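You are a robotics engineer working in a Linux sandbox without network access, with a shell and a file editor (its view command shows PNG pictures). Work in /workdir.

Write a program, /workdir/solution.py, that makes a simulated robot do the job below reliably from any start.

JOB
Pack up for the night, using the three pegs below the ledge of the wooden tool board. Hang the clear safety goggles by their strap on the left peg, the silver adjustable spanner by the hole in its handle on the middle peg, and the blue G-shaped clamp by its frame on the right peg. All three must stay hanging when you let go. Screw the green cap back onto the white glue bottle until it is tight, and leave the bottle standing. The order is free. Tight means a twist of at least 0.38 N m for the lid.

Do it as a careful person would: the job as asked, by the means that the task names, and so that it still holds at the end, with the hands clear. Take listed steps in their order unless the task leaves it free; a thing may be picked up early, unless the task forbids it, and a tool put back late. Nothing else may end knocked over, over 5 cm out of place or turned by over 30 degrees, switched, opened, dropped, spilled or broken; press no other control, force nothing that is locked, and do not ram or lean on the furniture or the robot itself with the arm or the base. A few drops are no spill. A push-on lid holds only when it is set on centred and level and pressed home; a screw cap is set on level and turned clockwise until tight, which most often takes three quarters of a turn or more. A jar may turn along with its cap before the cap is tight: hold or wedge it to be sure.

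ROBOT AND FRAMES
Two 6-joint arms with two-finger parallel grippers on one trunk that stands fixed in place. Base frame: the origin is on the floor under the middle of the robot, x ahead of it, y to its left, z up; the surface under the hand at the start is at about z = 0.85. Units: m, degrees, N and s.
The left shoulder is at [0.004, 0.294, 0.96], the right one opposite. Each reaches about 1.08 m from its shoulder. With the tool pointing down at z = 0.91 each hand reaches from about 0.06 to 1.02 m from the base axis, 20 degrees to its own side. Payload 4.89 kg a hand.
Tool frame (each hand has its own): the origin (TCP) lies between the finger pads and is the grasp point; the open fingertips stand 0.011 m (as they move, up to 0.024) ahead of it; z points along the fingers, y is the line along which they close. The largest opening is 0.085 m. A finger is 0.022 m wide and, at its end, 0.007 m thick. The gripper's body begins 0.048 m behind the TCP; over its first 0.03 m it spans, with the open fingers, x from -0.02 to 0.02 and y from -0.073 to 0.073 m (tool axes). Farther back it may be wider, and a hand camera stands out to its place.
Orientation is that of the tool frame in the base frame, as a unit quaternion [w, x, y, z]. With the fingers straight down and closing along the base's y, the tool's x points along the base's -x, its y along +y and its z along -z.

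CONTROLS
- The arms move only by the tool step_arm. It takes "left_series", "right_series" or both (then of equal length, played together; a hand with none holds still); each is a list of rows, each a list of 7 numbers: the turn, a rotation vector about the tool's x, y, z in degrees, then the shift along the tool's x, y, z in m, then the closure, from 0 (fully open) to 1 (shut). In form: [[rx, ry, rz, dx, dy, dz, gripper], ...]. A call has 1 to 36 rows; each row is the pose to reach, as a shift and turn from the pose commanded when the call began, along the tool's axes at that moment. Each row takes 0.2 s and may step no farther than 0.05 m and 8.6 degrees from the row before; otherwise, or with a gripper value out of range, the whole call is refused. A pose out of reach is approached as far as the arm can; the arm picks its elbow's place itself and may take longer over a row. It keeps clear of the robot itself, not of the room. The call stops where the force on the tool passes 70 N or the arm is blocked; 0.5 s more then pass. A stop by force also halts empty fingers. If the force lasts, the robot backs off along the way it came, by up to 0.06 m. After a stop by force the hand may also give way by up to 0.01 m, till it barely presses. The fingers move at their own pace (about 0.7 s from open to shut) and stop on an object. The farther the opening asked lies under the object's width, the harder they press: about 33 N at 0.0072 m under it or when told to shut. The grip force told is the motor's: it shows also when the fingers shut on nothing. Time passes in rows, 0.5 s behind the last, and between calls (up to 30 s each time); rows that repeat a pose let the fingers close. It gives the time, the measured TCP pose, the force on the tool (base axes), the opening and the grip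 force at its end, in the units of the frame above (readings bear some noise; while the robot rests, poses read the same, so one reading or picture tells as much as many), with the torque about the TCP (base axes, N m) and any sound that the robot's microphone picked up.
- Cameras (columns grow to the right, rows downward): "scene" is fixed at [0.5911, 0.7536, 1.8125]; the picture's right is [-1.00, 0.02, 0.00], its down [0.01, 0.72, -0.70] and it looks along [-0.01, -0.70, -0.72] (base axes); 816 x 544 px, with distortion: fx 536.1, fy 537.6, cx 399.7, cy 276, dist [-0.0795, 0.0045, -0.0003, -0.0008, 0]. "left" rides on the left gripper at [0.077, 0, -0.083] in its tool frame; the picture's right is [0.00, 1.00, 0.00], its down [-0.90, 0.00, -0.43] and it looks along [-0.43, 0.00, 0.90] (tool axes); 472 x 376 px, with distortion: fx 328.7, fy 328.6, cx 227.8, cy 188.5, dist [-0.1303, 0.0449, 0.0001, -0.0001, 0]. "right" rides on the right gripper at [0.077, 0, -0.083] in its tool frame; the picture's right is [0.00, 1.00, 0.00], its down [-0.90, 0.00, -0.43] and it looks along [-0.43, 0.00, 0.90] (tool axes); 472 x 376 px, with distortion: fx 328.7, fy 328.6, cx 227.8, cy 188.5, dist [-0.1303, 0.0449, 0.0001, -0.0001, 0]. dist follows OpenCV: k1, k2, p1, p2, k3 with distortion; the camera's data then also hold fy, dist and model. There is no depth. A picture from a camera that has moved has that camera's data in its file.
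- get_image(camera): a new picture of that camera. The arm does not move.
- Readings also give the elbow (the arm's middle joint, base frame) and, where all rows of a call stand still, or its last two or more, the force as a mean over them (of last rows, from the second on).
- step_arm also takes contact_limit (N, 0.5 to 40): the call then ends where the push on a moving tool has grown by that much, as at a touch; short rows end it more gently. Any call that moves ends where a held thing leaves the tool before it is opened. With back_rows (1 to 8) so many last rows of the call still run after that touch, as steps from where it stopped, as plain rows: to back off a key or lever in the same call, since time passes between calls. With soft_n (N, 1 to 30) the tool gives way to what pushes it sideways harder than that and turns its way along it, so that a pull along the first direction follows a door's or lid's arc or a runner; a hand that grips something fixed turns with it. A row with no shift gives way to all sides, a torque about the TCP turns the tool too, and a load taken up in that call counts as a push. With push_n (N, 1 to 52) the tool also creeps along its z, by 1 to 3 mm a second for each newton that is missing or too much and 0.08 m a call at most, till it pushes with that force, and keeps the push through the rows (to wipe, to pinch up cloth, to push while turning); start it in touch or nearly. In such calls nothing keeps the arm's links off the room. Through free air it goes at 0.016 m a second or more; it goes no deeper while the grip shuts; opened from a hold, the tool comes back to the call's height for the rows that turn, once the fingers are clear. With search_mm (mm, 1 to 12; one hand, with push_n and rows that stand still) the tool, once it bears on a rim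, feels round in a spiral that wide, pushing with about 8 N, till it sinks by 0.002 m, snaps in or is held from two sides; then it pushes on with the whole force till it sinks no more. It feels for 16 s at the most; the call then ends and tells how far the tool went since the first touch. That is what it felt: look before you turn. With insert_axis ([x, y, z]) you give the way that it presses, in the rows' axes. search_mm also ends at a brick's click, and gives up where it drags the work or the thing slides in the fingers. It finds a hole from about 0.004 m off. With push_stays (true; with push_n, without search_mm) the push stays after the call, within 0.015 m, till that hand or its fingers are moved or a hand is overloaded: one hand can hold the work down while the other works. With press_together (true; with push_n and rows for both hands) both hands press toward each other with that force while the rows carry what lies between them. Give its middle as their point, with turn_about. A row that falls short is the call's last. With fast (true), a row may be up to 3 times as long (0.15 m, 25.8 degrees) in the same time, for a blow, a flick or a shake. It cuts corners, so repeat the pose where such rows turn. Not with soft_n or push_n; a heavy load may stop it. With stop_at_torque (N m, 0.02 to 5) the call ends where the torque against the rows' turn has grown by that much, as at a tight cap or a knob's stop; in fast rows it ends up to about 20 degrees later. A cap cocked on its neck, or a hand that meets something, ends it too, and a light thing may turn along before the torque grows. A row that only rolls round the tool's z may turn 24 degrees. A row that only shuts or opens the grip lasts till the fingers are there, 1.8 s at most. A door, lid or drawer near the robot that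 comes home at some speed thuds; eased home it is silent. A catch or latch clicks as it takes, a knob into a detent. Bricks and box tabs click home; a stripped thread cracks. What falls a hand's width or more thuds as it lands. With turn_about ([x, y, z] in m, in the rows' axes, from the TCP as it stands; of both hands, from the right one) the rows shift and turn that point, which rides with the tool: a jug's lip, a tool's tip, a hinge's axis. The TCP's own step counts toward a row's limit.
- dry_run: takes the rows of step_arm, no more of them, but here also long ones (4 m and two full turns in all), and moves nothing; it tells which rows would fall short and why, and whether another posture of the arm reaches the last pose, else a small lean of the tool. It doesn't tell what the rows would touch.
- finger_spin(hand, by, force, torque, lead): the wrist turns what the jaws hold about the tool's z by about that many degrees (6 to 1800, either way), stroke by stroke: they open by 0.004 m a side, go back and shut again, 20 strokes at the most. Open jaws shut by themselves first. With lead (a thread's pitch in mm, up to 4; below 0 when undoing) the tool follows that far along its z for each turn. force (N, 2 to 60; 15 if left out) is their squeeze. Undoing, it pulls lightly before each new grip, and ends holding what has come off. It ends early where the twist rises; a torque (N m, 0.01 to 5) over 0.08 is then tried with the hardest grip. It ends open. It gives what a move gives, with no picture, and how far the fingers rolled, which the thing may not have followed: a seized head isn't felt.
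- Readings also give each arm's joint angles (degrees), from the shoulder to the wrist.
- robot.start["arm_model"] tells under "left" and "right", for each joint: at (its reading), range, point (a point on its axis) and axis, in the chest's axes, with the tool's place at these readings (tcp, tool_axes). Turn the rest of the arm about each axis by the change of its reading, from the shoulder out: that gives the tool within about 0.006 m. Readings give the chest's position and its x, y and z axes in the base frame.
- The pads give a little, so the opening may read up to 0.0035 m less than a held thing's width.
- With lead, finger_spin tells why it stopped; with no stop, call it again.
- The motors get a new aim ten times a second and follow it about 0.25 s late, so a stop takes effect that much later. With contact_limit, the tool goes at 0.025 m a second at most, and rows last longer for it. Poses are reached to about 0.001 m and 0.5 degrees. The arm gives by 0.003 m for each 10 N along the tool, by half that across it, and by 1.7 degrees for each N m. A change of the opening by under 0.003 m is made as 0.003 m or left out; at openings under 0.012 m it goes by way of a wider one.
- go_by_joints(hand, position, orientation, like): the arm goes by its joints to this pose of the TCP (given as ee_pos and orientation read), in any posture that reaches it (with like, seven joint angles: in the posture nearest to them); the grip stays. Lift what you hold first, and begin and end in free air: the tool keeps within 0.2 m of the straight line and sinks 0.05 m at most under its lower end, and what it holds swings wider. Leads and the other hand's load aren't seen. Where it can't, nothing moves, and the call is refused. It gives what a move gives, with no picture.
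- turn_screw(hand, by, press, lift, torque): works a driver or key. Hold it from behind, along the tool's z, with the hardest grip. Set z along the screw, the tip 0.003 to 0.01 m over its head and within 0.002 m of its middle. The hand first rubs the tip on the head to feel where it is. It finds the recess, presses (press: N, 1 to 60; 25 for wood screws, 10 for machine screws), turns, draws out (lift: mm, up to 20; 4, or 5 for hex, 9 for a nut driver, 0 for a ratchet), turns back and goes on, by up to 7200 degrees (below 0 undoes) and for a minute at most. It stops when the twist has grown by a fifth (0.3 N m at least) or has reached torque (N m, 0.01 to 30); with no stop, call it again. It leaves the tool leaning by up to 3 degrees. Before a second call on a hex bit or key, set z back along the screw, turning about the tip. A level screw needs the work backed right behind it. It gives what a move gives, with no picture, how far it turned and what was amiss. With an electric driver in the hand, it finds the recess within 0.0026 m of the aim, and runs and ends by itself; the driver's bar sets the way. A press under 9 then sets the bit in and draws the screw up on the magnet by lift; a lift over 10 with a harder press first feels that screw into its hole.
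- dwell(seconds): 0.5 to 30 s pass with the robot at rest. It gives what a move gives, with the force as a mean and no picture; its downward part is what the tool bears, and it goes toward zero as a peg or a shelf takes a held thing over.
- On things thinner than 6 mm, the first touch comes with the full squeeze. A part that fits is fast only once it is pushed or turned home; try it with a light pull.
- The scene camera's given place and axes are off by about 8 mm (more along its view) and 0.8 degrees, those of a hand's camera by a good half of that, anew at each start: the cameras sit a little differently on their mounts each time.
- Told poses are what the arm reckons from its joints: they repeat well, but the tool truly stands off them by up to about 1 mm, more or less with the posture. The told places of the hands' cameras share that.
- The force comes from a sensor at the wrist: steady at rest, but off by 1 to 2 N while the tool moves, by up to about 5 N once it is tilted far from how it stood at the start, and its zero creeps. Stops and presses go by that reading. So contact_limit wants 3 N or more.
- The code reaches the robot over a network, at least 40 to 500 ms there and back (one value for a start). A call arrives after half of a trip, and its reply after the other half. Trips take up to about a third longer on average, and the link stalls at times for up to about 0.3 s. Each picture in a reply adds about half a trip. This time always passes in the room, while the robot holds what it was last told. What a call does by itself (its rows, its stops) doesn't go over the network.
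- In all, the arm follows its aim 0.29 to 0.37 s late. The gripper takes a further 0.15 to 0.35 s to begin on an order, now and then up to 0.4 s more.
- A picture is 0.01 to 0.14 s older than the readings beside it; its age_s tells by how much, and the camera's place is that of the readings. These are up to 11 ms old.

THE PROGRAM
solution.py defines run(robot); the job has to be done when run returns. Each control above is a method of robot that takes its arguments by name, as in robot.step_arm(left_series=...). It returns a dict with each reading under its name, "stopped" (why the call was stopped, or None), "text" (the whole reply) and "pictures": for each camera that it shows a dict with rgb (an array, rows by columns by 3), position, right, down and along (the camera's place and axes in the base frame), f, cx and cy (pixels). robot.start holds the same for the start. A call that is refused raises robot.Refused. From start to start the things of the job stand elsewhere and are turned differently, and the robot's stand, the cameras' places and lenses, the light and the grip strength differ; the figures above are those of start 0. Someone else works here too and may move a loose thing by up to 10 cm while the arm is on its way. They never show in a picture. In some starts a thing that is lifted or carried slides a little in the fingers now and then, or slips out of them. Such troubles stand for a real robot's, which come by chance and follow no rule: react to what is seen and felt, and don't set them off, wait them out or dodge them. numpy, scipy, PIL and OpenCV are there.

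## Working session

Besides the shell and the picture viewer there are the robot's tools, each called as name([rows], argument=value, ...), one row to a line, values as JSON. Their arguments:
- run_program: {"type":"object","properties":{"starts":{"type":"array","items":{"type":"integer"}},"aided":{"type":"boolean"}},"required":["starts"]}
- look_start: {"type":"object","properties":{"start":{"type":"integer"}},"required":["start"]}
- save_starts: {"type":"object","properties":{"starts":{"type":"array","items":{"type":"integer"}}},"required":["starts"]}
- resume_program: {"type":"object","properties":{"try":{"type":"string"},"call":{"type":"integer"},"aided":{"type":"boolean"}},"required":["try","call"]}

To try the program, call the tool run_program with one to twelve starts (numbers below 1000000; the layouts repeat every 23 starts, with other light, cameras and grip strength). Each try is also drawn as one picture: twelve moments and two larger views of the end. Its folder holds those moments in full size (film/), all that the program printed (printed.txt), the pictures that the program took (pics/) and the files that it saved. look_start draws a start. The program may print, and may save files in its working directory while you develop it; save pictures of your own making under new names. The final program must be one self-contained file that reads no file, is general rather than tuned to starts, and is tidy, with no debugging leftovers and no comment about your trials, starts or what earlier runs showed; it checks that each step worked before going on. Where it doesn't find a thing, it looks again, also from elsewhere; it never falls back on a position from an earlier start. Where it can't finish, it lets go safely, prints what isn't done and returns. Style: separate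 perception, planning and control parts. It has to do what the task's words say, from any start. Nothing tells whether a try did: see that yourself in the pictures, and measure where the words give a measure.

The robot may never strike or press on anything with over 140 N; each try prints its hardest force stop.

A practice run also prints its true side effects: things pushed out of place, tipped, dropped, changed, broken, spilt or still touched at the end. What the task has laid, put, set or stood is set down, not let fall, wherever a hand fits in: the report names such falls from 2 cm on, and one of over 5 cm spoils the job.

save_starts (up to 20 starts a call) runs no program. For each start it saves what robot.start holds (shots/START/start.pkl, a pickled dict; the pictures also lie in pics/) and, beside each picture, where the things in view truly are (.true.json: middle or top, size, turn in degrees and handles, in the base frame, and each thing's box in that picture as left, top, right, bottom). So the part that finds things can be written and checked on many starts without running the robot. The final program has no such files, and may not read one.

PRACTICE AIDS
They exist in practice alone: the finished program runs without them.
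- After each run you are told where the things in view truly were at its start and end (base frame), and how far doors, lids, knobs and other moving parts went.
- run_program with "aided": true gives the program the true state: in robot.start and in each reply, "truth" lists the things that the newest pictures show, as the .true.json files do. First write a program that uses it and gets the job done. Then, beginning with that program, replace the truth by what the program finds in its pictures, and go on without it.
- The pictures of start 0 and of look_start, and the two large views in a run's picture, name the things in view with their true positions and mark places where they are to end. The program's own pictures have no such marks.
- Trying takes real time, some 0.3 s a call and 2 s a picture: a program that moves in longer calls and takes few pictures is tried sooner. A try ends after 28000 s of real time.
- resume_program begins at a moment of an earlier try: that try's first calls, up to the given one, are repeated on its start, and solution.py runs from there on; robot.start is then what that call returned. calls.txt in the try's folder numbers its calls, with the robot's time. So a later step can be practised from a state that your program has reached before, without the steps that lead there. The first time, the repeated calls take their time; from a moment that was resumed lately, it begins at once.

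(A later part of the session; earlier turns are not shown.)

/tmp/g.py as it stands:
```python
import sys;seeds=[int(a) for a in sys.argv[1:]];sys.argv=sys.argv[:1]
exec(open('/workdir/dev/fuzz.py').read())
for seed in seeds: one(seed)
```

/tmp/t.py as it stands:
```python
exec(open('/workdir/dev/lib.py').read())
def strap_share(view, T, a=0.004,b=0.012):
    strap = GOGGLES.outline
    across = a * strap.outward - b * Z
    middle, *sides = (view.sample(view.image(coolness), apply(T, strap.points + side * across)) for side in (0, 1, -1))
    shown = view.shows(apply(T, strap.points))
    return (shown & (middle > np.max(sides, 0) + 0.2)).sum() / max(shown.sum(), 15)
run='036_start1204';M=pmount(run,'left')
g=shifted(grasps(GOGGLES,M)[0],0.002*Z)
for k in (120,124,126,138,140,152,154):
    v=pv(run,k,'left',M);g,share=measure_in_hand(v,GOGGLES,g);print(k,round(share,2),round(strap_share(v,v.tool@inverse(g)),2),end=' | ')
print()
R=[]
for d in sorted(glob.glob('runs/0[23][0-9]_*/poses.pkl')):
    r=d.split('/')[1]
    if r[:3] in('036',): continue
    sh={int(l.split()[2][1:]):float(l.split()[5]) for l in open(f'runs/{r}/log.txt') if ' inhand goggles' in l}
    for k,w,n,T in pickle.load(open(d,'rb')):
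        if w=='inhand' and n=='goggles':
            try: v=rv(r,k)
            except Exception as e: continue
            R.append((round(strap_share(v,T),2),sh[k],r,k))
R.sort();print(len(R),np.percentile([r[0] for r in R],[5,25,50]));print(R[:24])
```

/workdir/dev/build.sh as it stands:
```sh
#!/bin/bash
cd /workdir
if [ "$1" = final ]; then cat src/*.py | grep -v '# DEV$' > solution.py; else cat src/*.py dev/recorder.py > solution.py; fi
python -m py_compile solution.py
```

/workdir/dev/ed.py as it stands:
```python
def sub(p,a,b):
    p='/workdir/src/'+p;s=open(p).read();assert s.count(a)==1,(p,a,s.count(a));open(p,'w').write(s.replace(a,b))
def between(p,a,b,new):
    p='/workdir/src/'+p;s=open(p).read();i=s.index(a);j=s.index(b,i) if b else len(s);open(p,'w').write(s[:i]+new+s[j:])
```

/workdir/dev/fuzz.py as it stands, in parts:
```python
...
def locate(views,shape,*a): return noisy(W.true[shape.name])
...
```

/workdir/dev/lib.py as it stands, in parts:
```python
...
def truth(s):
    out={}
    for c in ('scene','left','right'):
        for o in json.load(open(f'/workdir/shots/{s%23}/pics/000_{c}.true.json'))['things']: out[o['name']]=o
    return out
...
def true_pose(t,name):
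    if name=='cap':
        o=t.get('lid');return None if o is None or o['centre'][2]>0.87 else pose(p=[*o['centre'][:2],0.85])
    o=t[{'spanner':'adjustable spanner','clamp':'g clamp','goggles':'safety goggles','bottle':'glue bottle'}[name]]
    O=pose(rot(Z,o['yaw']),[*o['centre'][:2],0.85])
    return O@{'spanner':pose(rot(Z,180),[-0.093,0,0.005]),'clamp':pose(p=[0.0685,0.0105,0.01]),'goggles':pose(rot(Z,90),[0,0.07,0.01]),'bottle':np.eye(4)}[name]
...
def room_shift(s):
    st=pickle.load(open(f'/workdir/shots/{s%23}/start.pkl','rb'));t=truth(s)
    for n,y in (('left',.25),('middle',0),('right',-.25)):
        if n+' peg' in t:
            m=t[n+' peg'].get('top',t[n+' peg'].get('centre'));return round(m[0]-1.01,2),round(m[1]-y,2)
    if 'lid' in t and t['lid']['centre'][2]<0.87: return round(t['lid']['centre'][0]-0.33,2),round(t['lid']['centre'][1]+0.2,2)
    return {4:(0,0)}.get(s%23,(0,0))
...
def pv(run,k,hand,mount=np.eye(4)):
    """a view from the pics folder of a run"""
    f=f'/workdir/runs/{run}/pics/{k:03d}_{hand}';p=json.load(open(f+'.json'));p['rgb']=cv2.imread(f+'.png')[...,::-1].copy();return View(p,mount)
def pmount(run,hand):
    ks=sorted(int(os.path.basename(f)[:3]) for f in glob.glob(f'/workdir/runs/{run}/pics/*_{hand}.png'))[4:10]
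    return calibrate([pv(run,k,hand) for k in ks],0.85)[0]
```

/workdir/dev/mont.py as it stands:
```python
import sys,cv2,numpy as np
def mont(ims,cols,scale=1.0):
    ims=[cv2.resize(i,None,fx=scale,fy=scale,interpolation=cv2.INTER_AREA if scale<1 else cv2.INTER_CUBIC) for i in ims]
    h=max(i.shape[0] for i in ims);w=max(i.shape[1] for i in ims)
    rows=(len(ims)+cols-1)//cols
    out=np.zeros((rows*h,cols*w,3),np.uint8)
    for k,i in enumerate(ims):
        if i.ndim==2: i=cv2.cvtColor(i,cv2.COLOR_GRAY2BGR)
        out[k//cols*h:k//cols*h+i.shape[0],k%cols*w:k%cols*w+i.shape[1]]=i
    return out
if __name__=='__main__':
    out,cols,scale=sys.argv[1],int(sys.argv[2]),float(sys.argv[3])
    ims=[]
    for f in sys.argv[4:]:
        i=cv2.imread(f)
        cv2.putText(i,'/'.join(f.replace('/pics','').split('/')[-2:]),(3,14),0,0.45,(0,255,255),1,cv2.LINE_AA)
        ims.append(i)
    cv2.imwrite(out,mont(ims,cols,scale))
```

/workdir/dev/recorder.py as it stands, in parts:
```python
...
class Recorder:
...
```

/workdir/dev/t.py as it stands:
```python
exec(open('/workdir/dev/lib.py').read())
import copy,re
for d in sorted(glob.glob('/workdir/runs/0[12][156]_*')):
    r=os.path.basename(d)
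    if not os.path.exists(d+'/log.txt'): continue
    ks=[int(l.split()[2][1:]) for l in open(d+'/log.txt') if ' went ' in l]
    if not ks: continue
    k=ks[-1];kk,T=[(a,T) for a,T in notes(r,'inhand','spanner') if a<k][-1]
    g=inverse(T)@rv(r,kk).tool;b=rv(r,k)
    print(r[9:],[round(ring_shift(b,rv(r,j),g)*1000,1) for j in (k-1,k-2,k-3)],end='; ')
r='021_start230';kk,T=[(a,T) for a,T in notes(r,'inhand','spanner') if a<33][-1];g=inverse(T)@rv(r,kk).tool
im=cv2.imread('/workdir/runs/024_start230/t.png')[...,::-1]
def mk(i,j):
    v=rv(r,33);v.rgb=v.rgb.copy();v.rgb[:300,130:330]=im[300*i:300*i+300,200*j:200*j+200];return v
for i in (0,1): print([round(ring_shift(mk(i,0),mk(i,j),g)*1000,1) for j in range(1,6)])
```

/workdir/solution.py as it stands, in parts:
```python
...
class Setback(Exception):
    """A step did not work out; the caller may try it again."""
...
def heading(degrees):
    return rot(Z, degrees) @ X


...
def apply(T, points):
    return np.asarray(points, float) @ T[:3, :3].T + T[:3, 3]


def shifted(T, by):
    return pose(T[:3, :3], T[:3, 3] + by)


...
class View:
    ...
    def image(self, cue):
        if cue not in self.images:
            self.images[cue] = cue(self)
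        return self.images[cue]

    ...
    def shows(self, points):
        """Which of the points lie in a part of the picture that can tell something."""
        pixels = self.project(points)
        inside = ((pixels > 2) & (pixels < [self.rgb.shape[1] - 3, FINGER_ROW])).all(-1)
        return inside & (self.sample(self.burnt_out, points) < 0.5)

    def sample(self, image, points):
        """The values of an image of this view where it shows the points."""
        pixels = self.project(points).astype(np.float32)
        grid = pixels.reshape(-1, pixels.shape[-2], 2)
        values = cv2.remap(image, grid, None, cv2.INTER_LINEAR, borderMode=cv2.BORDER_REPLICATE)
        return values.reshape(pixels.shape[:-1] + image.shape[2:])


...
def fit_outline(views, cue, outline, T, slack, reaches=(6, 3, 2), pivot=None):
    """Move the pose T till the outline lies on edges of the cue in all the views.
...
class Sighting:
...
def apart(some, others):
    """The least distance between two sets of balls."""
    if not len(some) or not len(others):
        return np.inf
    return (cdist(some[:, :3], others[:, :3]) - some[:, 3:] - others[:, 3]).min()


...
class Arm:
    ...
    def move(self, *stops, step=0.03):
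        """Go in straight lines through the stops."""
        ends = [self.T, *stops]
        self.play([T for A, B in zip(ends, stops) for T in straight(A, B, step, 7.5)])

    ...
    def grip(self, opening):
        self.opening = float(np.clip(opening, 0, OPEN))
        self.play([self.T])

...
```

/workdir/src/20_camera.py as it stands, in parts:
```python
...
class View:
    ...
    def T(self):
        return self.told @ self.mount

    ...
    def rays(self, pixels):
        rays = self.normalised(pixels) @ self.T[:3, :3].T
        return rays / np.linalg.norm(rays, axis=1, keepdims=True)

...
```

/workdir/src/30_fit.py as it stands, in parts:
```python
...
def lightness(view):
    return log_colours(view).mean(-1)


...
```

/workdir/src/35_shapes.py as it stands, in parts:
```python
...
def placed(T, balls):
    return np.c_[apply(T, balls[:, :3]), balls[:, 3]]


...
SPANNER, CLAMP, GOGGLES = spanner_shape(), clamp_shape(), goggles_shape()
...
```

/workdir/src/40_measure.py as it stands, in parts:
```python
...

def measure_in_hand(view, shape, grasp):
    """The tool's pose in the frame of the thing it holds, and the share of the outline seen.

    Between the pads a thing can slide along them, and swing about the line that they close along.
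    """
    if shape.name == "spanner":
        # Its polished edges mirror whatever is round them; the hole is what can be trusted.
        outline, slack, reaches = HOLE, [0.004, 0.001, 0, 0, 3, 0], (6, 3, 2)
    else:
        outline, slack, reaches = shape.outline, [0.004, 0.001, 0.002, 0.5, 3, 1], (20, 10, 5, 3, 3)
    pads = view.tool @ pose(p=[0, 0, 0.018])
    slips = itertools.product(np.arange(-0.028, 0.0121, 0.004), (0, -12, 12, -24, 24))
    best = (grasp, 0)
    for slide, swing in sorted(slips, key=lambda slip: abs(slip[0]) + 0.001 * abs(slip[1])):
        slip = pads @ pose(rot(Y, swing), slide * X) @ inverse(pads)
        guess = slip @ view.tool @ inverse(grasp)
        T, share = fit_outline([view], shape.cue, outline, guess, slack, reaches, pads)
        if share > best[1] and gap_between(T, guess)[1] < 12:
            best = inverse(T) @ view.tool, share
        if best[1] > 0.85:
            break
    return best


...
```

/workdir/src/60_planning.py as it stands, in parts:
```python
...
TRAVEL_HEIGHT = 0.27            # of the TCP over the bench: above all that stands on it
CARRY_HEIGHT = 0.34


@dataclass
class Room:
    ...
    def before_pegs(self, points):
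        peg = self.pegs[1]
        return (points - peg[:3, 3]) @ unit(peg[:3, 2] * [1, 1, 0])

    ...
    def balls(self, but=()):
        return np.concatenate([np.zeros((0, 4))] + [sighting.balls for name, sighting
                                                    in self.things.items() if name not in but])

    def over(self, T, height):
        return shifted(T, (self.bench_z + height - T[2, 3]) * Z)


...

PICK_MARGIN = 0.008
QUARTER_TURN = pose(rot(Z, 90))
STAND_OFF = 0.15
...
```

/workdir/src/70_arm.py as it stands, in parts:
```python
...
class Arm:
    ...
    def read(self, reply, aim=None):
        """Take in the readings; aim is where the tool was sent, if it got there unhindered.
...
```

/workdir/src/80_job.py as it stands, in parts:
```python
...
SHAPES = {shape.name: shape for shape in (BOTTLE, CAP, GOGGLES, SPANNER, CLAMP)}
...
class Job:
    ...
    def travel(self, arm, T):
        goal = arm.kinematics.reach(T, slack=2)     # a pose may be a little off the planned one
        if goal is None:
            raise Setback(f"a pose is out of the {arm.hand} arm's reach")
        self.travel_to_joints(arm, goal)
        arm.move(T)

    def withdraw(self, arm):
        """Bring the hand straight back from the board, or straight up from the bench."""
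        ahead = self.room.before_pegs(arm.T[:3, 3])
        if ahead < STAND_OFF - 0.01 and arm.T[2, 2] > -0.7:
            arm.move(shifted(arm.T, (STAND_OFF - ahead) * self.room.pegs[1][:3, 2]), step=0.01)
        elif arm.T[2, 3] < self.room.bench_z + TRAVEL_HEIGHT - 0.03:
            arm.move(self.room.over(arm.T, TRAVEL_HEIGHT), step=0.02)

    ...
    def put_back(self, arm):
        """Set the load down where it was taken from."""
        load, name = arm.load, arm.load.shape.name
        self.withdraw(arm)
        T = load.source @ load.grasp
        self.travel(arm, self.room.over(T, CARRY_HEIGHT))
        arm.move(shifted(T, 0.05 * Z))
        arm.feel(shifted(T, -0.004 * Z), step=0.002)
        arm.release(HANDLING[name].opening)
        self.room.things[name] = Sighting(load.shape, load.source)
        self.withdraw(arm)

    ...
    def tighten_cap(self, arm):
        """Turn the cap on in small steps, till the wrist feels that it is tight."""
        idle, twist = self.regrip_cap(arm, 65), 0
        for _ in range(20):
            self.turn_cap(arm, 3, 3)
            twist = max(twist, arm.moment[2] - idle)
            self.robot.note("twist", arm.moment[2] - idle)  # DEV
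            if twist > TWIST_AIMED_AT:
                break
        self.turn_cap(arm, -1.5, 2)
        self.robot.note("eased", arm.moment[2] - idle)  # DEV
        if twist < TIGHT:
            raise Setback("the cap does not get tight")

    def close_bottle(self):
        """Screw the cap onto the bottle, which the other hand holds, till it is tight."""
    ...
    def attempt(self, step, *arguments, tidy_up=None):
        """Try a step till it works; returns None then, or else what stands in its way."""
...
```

```bash
cd /workdir && sed -i 's/R.append((round(strap_share(v,T),2),sh\[k\],r,k))/R.append((round(strap_share(v,T,0.006,0.012),2),sh[k],r,k))/; s/+ 0.2))/+ 0.12))/; s/round(strap_share(v,v.tool@inverse(g)),2)/round(strap_share(v,v.tool@inverse(g),0.006,0.012),2)/; s/R\[:24\]/R[:6]/' /tmp/t.py && python3 /tmp/t.py 2>&1 | sed 's/np.float64//g'; ls runs/036_start1228/pics | grep png | sed -n '22,60p' | tr '\n' ' '
```

```text
120 0.6 0.0 | 124 0.56 0.0 | 126 0.8 0.0 | 138 0.87 0.0 | 140 0.87 0.0 | 152 0.87 0.0 | 154 0.87 0.0 | 
214 [0.93 1.   1.  ]
[((0.82), 0.9412, '031_start600', 22), ((0.84), 1.0, '033_start960', 22), ((0.89), 0.9444, '031_start552', 28), ((0.89), 1.0, '032_start888', 23), ((0.89), 1.0, '032_start888', 24), ((0.89), 1.0, '032_start960', 22)]
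056_left.png 058_left.png 061_left.png 073_left.png 077_left.png 079_left.png 092_left.png 095_left.png 099_left.png 102_left.png 104_left.png 114_left.png 117_left.png 119_left.png 121_left.png 124_left.png 128_left.png 142_left.png 146_left.png 148_left.png 151_left.png 161_left.png 163_left.png 165_left.png 167_left.png 169_left.png 172_left.png 180_left.png 186_right.png 188_right.png 190_right.png 200_right.png 202_right.png 214_right.png 218_right.png 221_right.png 223_right.png 225_right.png 237_right.png 
```

```bash
cd /workdir && python3 - <<'EOF'
import cv2,sys
sys.path.insert(0,'dev')
from mont import mont
ks=[114,117,119,121,124,128,161,163,165,167,169,172]
ims=[]
for k in ks:
    im=cv2.imread(f'runs/036_start1228/pics/{k:03d}_left.png')[60:300,110:350];im=cv2.resize(im,None,fx=1.3,fy=1.3);cv2.putText(im,str(k),(5,30),0,1,(0,255,255),2);ims.append(im)
cv2.imwrite('v/a.png',mont(ims,6,0.9))
EOF
```

```text
(no output)
```

View /workdir/v/a.png

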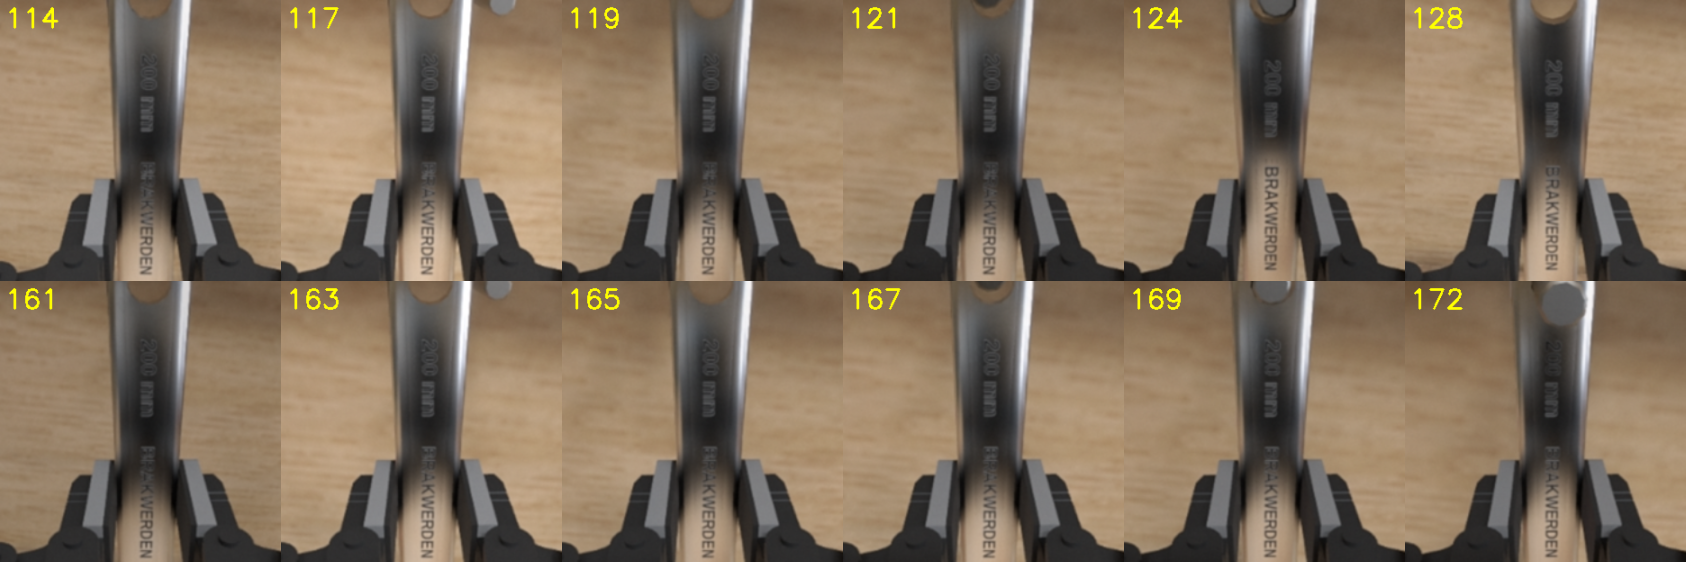

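```bash
cd /workdir && cat > /tmp/t.py <<'EOF'
exec(open('/workdir/dev/lib.py').read())
run='036_start1204';M=pmount(run,'left')
v=pv(run,180,'left',M)
L=lightness(v)
for c in (20,120,240,360,450):
    r=60+np.argmax(np.diff(L[60:125,c])); d=v.rays([c,r+0.5])[0];p=v.T[:3,3]+d*(0.85-v.T[2,3])/d[2];print(c,r,p)
vs=[pv(run,k,'left',M) for k in (105,107,110)]
s=locate(vs,GOGGLES,0.85,(0.1,0),(0.5,0.4));print(s.score,s.T[:3,3],s.middle,s.balls[:,0].min())
for s in range(23):
    t=truth(s);dx,dy=room_shift(s)
    print(s,dx,[round((placed(true_pose(t,n),SHAPES[n].balls)[:,0].min()-dx)*1000) for n in ('goggles','spanner','clamp')],end=' | ')
EOF
python3 /tmp/t.py
```

```text
20 100 [0.2505 0.0976 0.85  ]
120 97 [0.2497 0.2489 0.85  ]
240 79 [0.2254 0.4186 0.85  ]
360 99 [0.2494 0.5927 0.85  ]
450 103 [0.2501 0.7349 0.85  ]
0.7475224377250108 [0.2891 0.1487 0.86  ] [0.2324 0.156  0.8773] 0.15966991185767682
0 0.0 [284, 248, 273] | 1 0.0 [269, 411, 331] | 2 0.0 [293, 443, 335] | 3 0.05 [264, 293, 259] | 4 0 [297, 415, 324] | 5 0.0 [266, 411, 322] | 6 0.0 [241, 304, 246] | 7 -0.05 [258, 314, 299] | 8 0.0 [282, 402, 369] | 9 0.0 [309, 320, 289] | 10 -0.05 [277, 362, 290] | 11 0.0 [236, 418, 351] | 12 0.0 [279, 388, 279] | 13 0.0 [325, 428, 354] | 14 0.0 [266, 411, 290] | 15 0 [263, 280, 303] | 16 0.05 [263, 269, 292] | 17 0.05 [281, 386, 379] | 18 0.0 [258, 333, 250] | 19 0 [288, 347, 268] | 20 0.05 [289, 310, 251] | 21 0.0 [334, 409, 253] | 22 0 [229, 361, 230] | 
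```

```bash
cd /workdir && cat > /tmp/e.py <<'EOF'
exec(open('/workdir/dev/ed.py').read())
sub('40_measure.py','''        T, share = fit_outline([view], shape.cue, outline, guess, slack, reaches, pads)
        if share > best[1]''','''        T, share = fit_outline([view], shape.cue, outline, guess, slack, reaches, pads)
        if outline.ridge:
            share = min(share, strap_share(view, T))
        if share > best[1]''')
sub('40_measure.py','''def measure_in_hand(''','''def strap_share(view, T):
    """The share of the held goggles' strap that shows as a band no wider than it should at T."""
    strap = GOGGLES.outline
    across = 0.006 * strap.outward - 0.012 * Z
    middle, *sides = (view.sample(view.image(coolness), apply(T, strap.points + side * across))
                      for side in (0, 1, -1))
    shown = view.shows(apply(T, strap.points))
    return (shown & (middle > np.max(sides, 0) + 0.12)).sum() / max(shown.sum(), 15)


def measure_in_hand(''')
sub('60_planning.py','''CARRY_HEIGHT = 0.34
''','''CARRY_HEIGHT = 0.34
BENCH_EDGE = 0.72               # how far before the pegs the bench ends
''')
sub('60_planning.py','''PICK_MARGIN = 0.008
''','''def plan_put_down(shape, source, room):
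    """Where to set a thing down: at its source, unless that is on the very edge of the bench."""
    if room.before_pegs(Sighting(shape, source).middle) < BENCH_EDGE - 0.02:
        return source
    return max((shifted(source, 0.12 * heading(yaw)) for yaw in (0, 25, -25)),
               key=lambda T: min(apart(placed(T, shape.balls), room.balls()), 0.04))


PICK_MARGIN = 0.008
''')
sub('80_job.py','''        """Set the load down where it was taken from."""
        load, name = arm.load, arm.load.shape.name
        self.withdraw(arm)
        T = load.source @ load.grasp
        self.travel(arm, self.room.over(T, CARRY_HEIGHT))
        arm.move(shifted(T, 0.05 * Z))
''','''        """Set the load down on the bench again, by touch: it may hang askew in the fingers."""
        load, name = arm.load, arm.load.shape.name
        self.withdraw(arm)
        place = plan_put_down(load.shape, load.source, self.room)
        T = place @ load.grasp
        self.travel(arm, self.room.over(T, CARRY_HEIGHT))
        arm.move(shifted(T, 0.12 * Z))
''')
sub('80_job.py','''Sighting(load.shape, load.source)
        self.withdraw(arm)''','''Sighting(load.shape, place)
        self.withdraw(arm)''')
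EOF
python3 /tmp/e.py && dev/build.sh && cat >> solution.py <<'EOF'

def run(robot):
    robot = Recorder(robot)
    job = Job(robot)
    job.left.grip(0.04); job.left.move(shifted(job.left.T, 0.25*Z))
    job.attempt(job.survey)
    job.lost["goggles"] = np.array([0.3, 0.2, 0.86])
    print(job.attempt(job.hang, "goggles", tidy_up=job.recover))
EOF
grep -n "def put_back" -A16 solution.py
```

```text
1535:    def put_back(self, arm):
1536-        """Set the load down on the bench again, by touch: it may hang askew in the fingers."""
1537-        load, name = arm.load, arm.load.shape.name
1538-        self.withdraw(arm)
1539-        place = plan_put_down(load.shape, load.source, self.room)
1540-        T = place @ load.grasp
1541-        self.travel(arm, self.room.over(T, CARRY_HEIGHT))
1542-        arm.move(shifted(T, 0.12 * Z))
1543-        arm.feel(shifted(T, -0.004 * Z), step=0.002)
1544-        arm.release(HANDLING[name].opening)
1545-        self.room.things[name] = Sighting(load.shape, place)
1546-        self.withdraw(arm)
1547-
1548-    # ---- hanging ----------------------------------------------------------------------
1549-
1550-    def check_load(self, arm):
1551-        """See how the load lies in the fingers by now; returns the view."""
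```

resume_program(try="runs/036_start1204", call=57, aided=true)

```text
start 1204: the program ran to its end; ended at 399 s after 100 calls; force stops 0; side effects: none; picture: runs/037_start1204/film.png
truly, at the start (base frame, m): g clamp middle [0.408, -0.422, 0.863], turned 91.0 degrees; adjustable spanner middle [0.447, -0.134, 0.858], turned -112.0 degrees; safety goggles middle [0.364, 0.188, 0.887], turned 5.0 degrees; glue bottle middle [0.325, -0.168, 0.934], turned -176.0 degrees; lid middle [0.33, -0.25, 0.858], turned -90.0 degrees
truly, at the end (base frame, m): g clamp middle [0.408, -0.422, 0.863], turned 91.0 degrees; adjustable spanner middle [0.447, -0.134, 0.858], turned -112.0 degrees; safety goggles middle [0.997, 0.199, 1.151], turned -74.0 degrees; left peg top [1.01, 0.2, 1.229], turned -90.0 degrees; glue bottle middle [0.325, -0.168, 0.934], turned -176.0 degrees; spirit level middle [0.998, 0.2, 1.386], turned -89.0 degrees; hand brush middle [0.88, 0.299, 0.889], turned -90.0 degrees; wooden mallet middle [0.75, 0.31, 0.88], turned -87.0 degrees; oak rail middle [0.57, -0.5, 0.865], turned -97.0 degrees; tape measure middle [0.99, 0.16, 0.883], turned -70.0 degrees; dowelled rail middle [0.62, 0.33, 0.87], turned -90.0 degrees; drill feed lever middle [0.724, 0.622, 1.376], turned to -0.0 degrees (shut 0.0, open 100.0); pencil middle [0.98, 0.31, 0.854], turned -82.0 degrees; sanding block middle [0.73, 0.05, 0.865], turned -73.0 degrees; walnut board middle [0.6, -0.24, 0.861], turned -82.0 degrees; index card middle [0.85, 0.05, 0.851], turned -87.0 degrees
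truly, parts that move: right dowel slides from 0 (shut) to 14 (open) mm: 0 at the start, 0 to 0 on the way, 0 at the end; left dowel slides from 0 (shut) to 14 (open) mm: 0 at the start, 0 to 0 on the way, 0 at the end; drill feed lever turns from 0 (shut) to 100 (open) degrees: -0 at the start, -0 to -0 on the way, -0 at the end; drill stop button slides from 0 (shut) to 4 (open) mm: -0 at the start, -0 to -0 on the way, -0 at the end; drill guard turns from 0 (shut) to 100 (open) degrees: 0 at the start, 0 to 0 on the way, 0 at the end; drill chuck turns from 0 (shut) to 360 (open) degrees: 0 at the start, 0 to 0 on the way, 0 at the end; drill quill slides from 0 (shut) to 60 (open) mm: -0 at the start, -0 to -0 on the way, -0 at the end; left bench drawer slides from 0 (shut) to 360 (open) mm: 0 at the start, 0 to 0 on the way, 0 at the end
Setback: the load does not lie in the fingers as it should.
None
```

```bash
cd /workdir && grep -E "goggles|SETB|sound|stopped" runs/037_start1204/log.txt | cut -c1-150
```

```text
c0 t148 v0    truth safety goggles [224. 157. 846. -88.  48.]
c18 t183 v7    truth safety goggles [226. 156. 846. -88.  51.]
c43 t238 v18 found goggles 0.8290 False @[0.2882 0.1622 0.8597] 4.0
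c43 t238 v18 plan goggles left 0.1397 True
c44 t272 v18    truth safety goggles [227. 157. 846. -87.  54.]
c46 t274 v19 still goggles 0.9608 0.0055 @[0.2895 0.1436 0.8597] -9.6
c48 t277 v20 still goggles 0.8367 0.0050 @[0.2851 0.1326 0.8597] -16.6
c50 t279 v21 still goggles 0.9259 0.0083 @[0.2909 0.1584 0.8597] 1.9
c52 t286 v21 touch goggles True [-0.     -0.0002 -0.0005]
c54 t289 v21    truth safety goggles [211. 163. 904. -89.  30.]
c54 t289 v21 took goggles 0.0048 27.4000
c55 t291 v21    truth safety goggles [211. 163. 934. -89.  30.]
c56 t294 v21    truth safety goggles [ 211.  163. 1220.  -89.   30.]
c56 t294 v21 hang goggles left [-0. -7. -0.] [  2.3105  50.6764  57.6986 200.3767  91.4112 127.1764]
c57 t299 v21    truth safety goggles [ 780.  229. 1160. -115.  109.]
c59 t300 v22 inhand goggles 0.0667 [ 0.0249 -0.0001  0.0095] [ -0.0507 -22.644    0.1389] 0.0048 @[0.8052 0.2412 1.2239] 170.1
c60 t311 v22    truth safety goggles [ 331.  163. 1222.  -89.   26.]
c62 t315 v22    truth safety goggles [ 331.  163. 1026.  -90.   26.]
c63 t323 v22    truth safety goggles [331. 164. 954. -89.  26.]
c64 t328 v22    truth safety goggles [331. 164. 915. -89.  26.]
c65 t330 v22    truth safety goggles [341. 147. 887. -86.   1.]
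c67 t335 v22 SETBACK the load does not lie in the fingers as it should
c69 t338 v22 plan goggles left 0.2017 True
c71 t340 v23 still goggles 1.0000 0.0087 @[0.413  0.1495 0.8592] 1.7
c73 t343 v24 still goggles 1.0000 0.0005 @[0.4125 0.1509 0.8592] 3.1
c75 t346 v25 still goggles 1.0000 0.0016 @[0.4118 0.1471 0.8592] 0.6
c77 t352 v25 touch goggles True [ 0.0002 -0.0005 -0.0003]
c79 t355 v25 took goggles 0.0052 27.7000
c80 t357 v25    truth safety goggles [340. 146. 917. -86.   1.]
c81 t360 v25    truth safety goggles [ 339.  147. 1202.  -86.    1.]
c81 t360 v25 hang goggles left [-0. -7. -0.] [  2.3105  50.6764  57.6986 200.3767  91.4112 127.1764]
c82 t364 v25    truth safety goggles [ 797.  222. 1168.  -94.   94.]
c84 t366 v26 inhand goggles 1.0000 [ 0.0017 -0.0022  0.0047] [-0.0509 -3.4771  0.1149] 0.0052 @[0.8171 0.2211 1.2379] 177.5
c84 t366 v26 hang goggles left [-0. -7. -0.] [  3.2423  50.6268  55.9657 196.4501  95.0831 127.168 ]
c85 t368 v26    truth safety goggles [ 801.  223. 1169.  -91.   92.]
c87 t369 v27 inhand goggles 1.0000 [-0.0009  0.0001  0.0015] [ 0.0142 -1.4917  0.1855] 0.0052 @[0.8204 0.221  1.2406] 178.8
c88 t372 v27    truth safety goggles [ 922.  202. 1181.  -90.   91.]
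c89 t372 v28 inhand goggles 1.0000 [ 0.0002 -0.      0.0011] [ 0.0024 -1.338   0.0634] 0.0052 @[0.9404 0.1997 1.2519] 179.8
c90 t374 v28    truth safety goggles [ 933.  201. 1181.  -89.   91.]
c91 t381 v28    truth safety goggles [ 987.  201. 1176.  -89.   91.]
c92 t382 v28    truth safety goggles [ 987.  200. 1163.  -89.   90.]
c93 t386 v28    truth safety goggles [ 986.  199. 1154.  -88.   91.]
c93 t386 v28 lowered goggles [-0.0012  0.0001 -0.0331]
c94 t388 v28    truth safety goggles [ 997.  199. 1151.  -74.   97.]
c100 t398 v29 hanging goggles 1.0000 [ 0.0007  0.0021 -0.0353] @[1.0083 0.2008 1.225 ] -168.7
```

```bash
cd /workdir && cat > /tmp/e.py <<'EOF'
exec(open('/workdir/dev/ed.py').read())
sub('80_job.py','''            raise Setback("the cap does not get tight")
''','''            raise Setback("the cap does not get tight")
        print(f"The cap is tightened to {twist:.2f} N m.")
''')
EOF
python3 /tmp/e.py; pkill -f dev/fuzz.py; cat /tmp/f1.txt /tmp/f2.txt | wc -l; grep -h FAIL /tmp/f1.txt /tmp/f2.txt | cut -c1-200; python3 /tmp/g.py 11 87 373 570 | cut -c1-200; dev/build.sh final; awk 'length>100' solution.py; cp solution.py dev/final_v2.py
```

```text
400
482 FAIL -0.05 0.05 gol59 r0,y0 spl62 r8,y0 r5,y0 clr74 r-9,y0 PB clr75 moved <<neither hand can get at the clamp>> car39  115s
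537 FAIL -0.05 0.0 gol133 r0,y0 PB gol131 r0,y0 spr75 r-8,y0 r-5,y0 clr39 moved <<neither hand can get at the clamp>> car42 PB car41  119s
11 ok -0.05 -0.05 gol134 r0,y0 spl-23 aside45 spr22 r-8,y0 r0,y0 clr30 r8,y0 PB clr30 r8,y0 car-17 aside45 car28 PB car27  16s
87 ok 0.0 0.0 gol69 r0,y0 PB gol69 r0,y0 spr67 r-8,y0 r0,y0 clr30 r-9,y0 car-18 aside44 car26  7s
373 ok 0.0 0.05 gol215 r0,y0 spl-13 aside46 spl26 r-12,y0 PB spl23 r-12,y0 clr181 r-9,y0 car-14 aside45 car28 {'limit5@hang/carry_out': 0, 'limit5@check_hanging/hang': 0} 12s
570 ok -0.05 0.05 gol103 r0,y0 PB gol105 r0,y0 spl103 r-12,y0 PB spl104 r-12,y0 clr36 r13,y0 car48 {'limit5@hang/carry_out': 0, 'limit5@check_hanging/hang': 0} 10s
```

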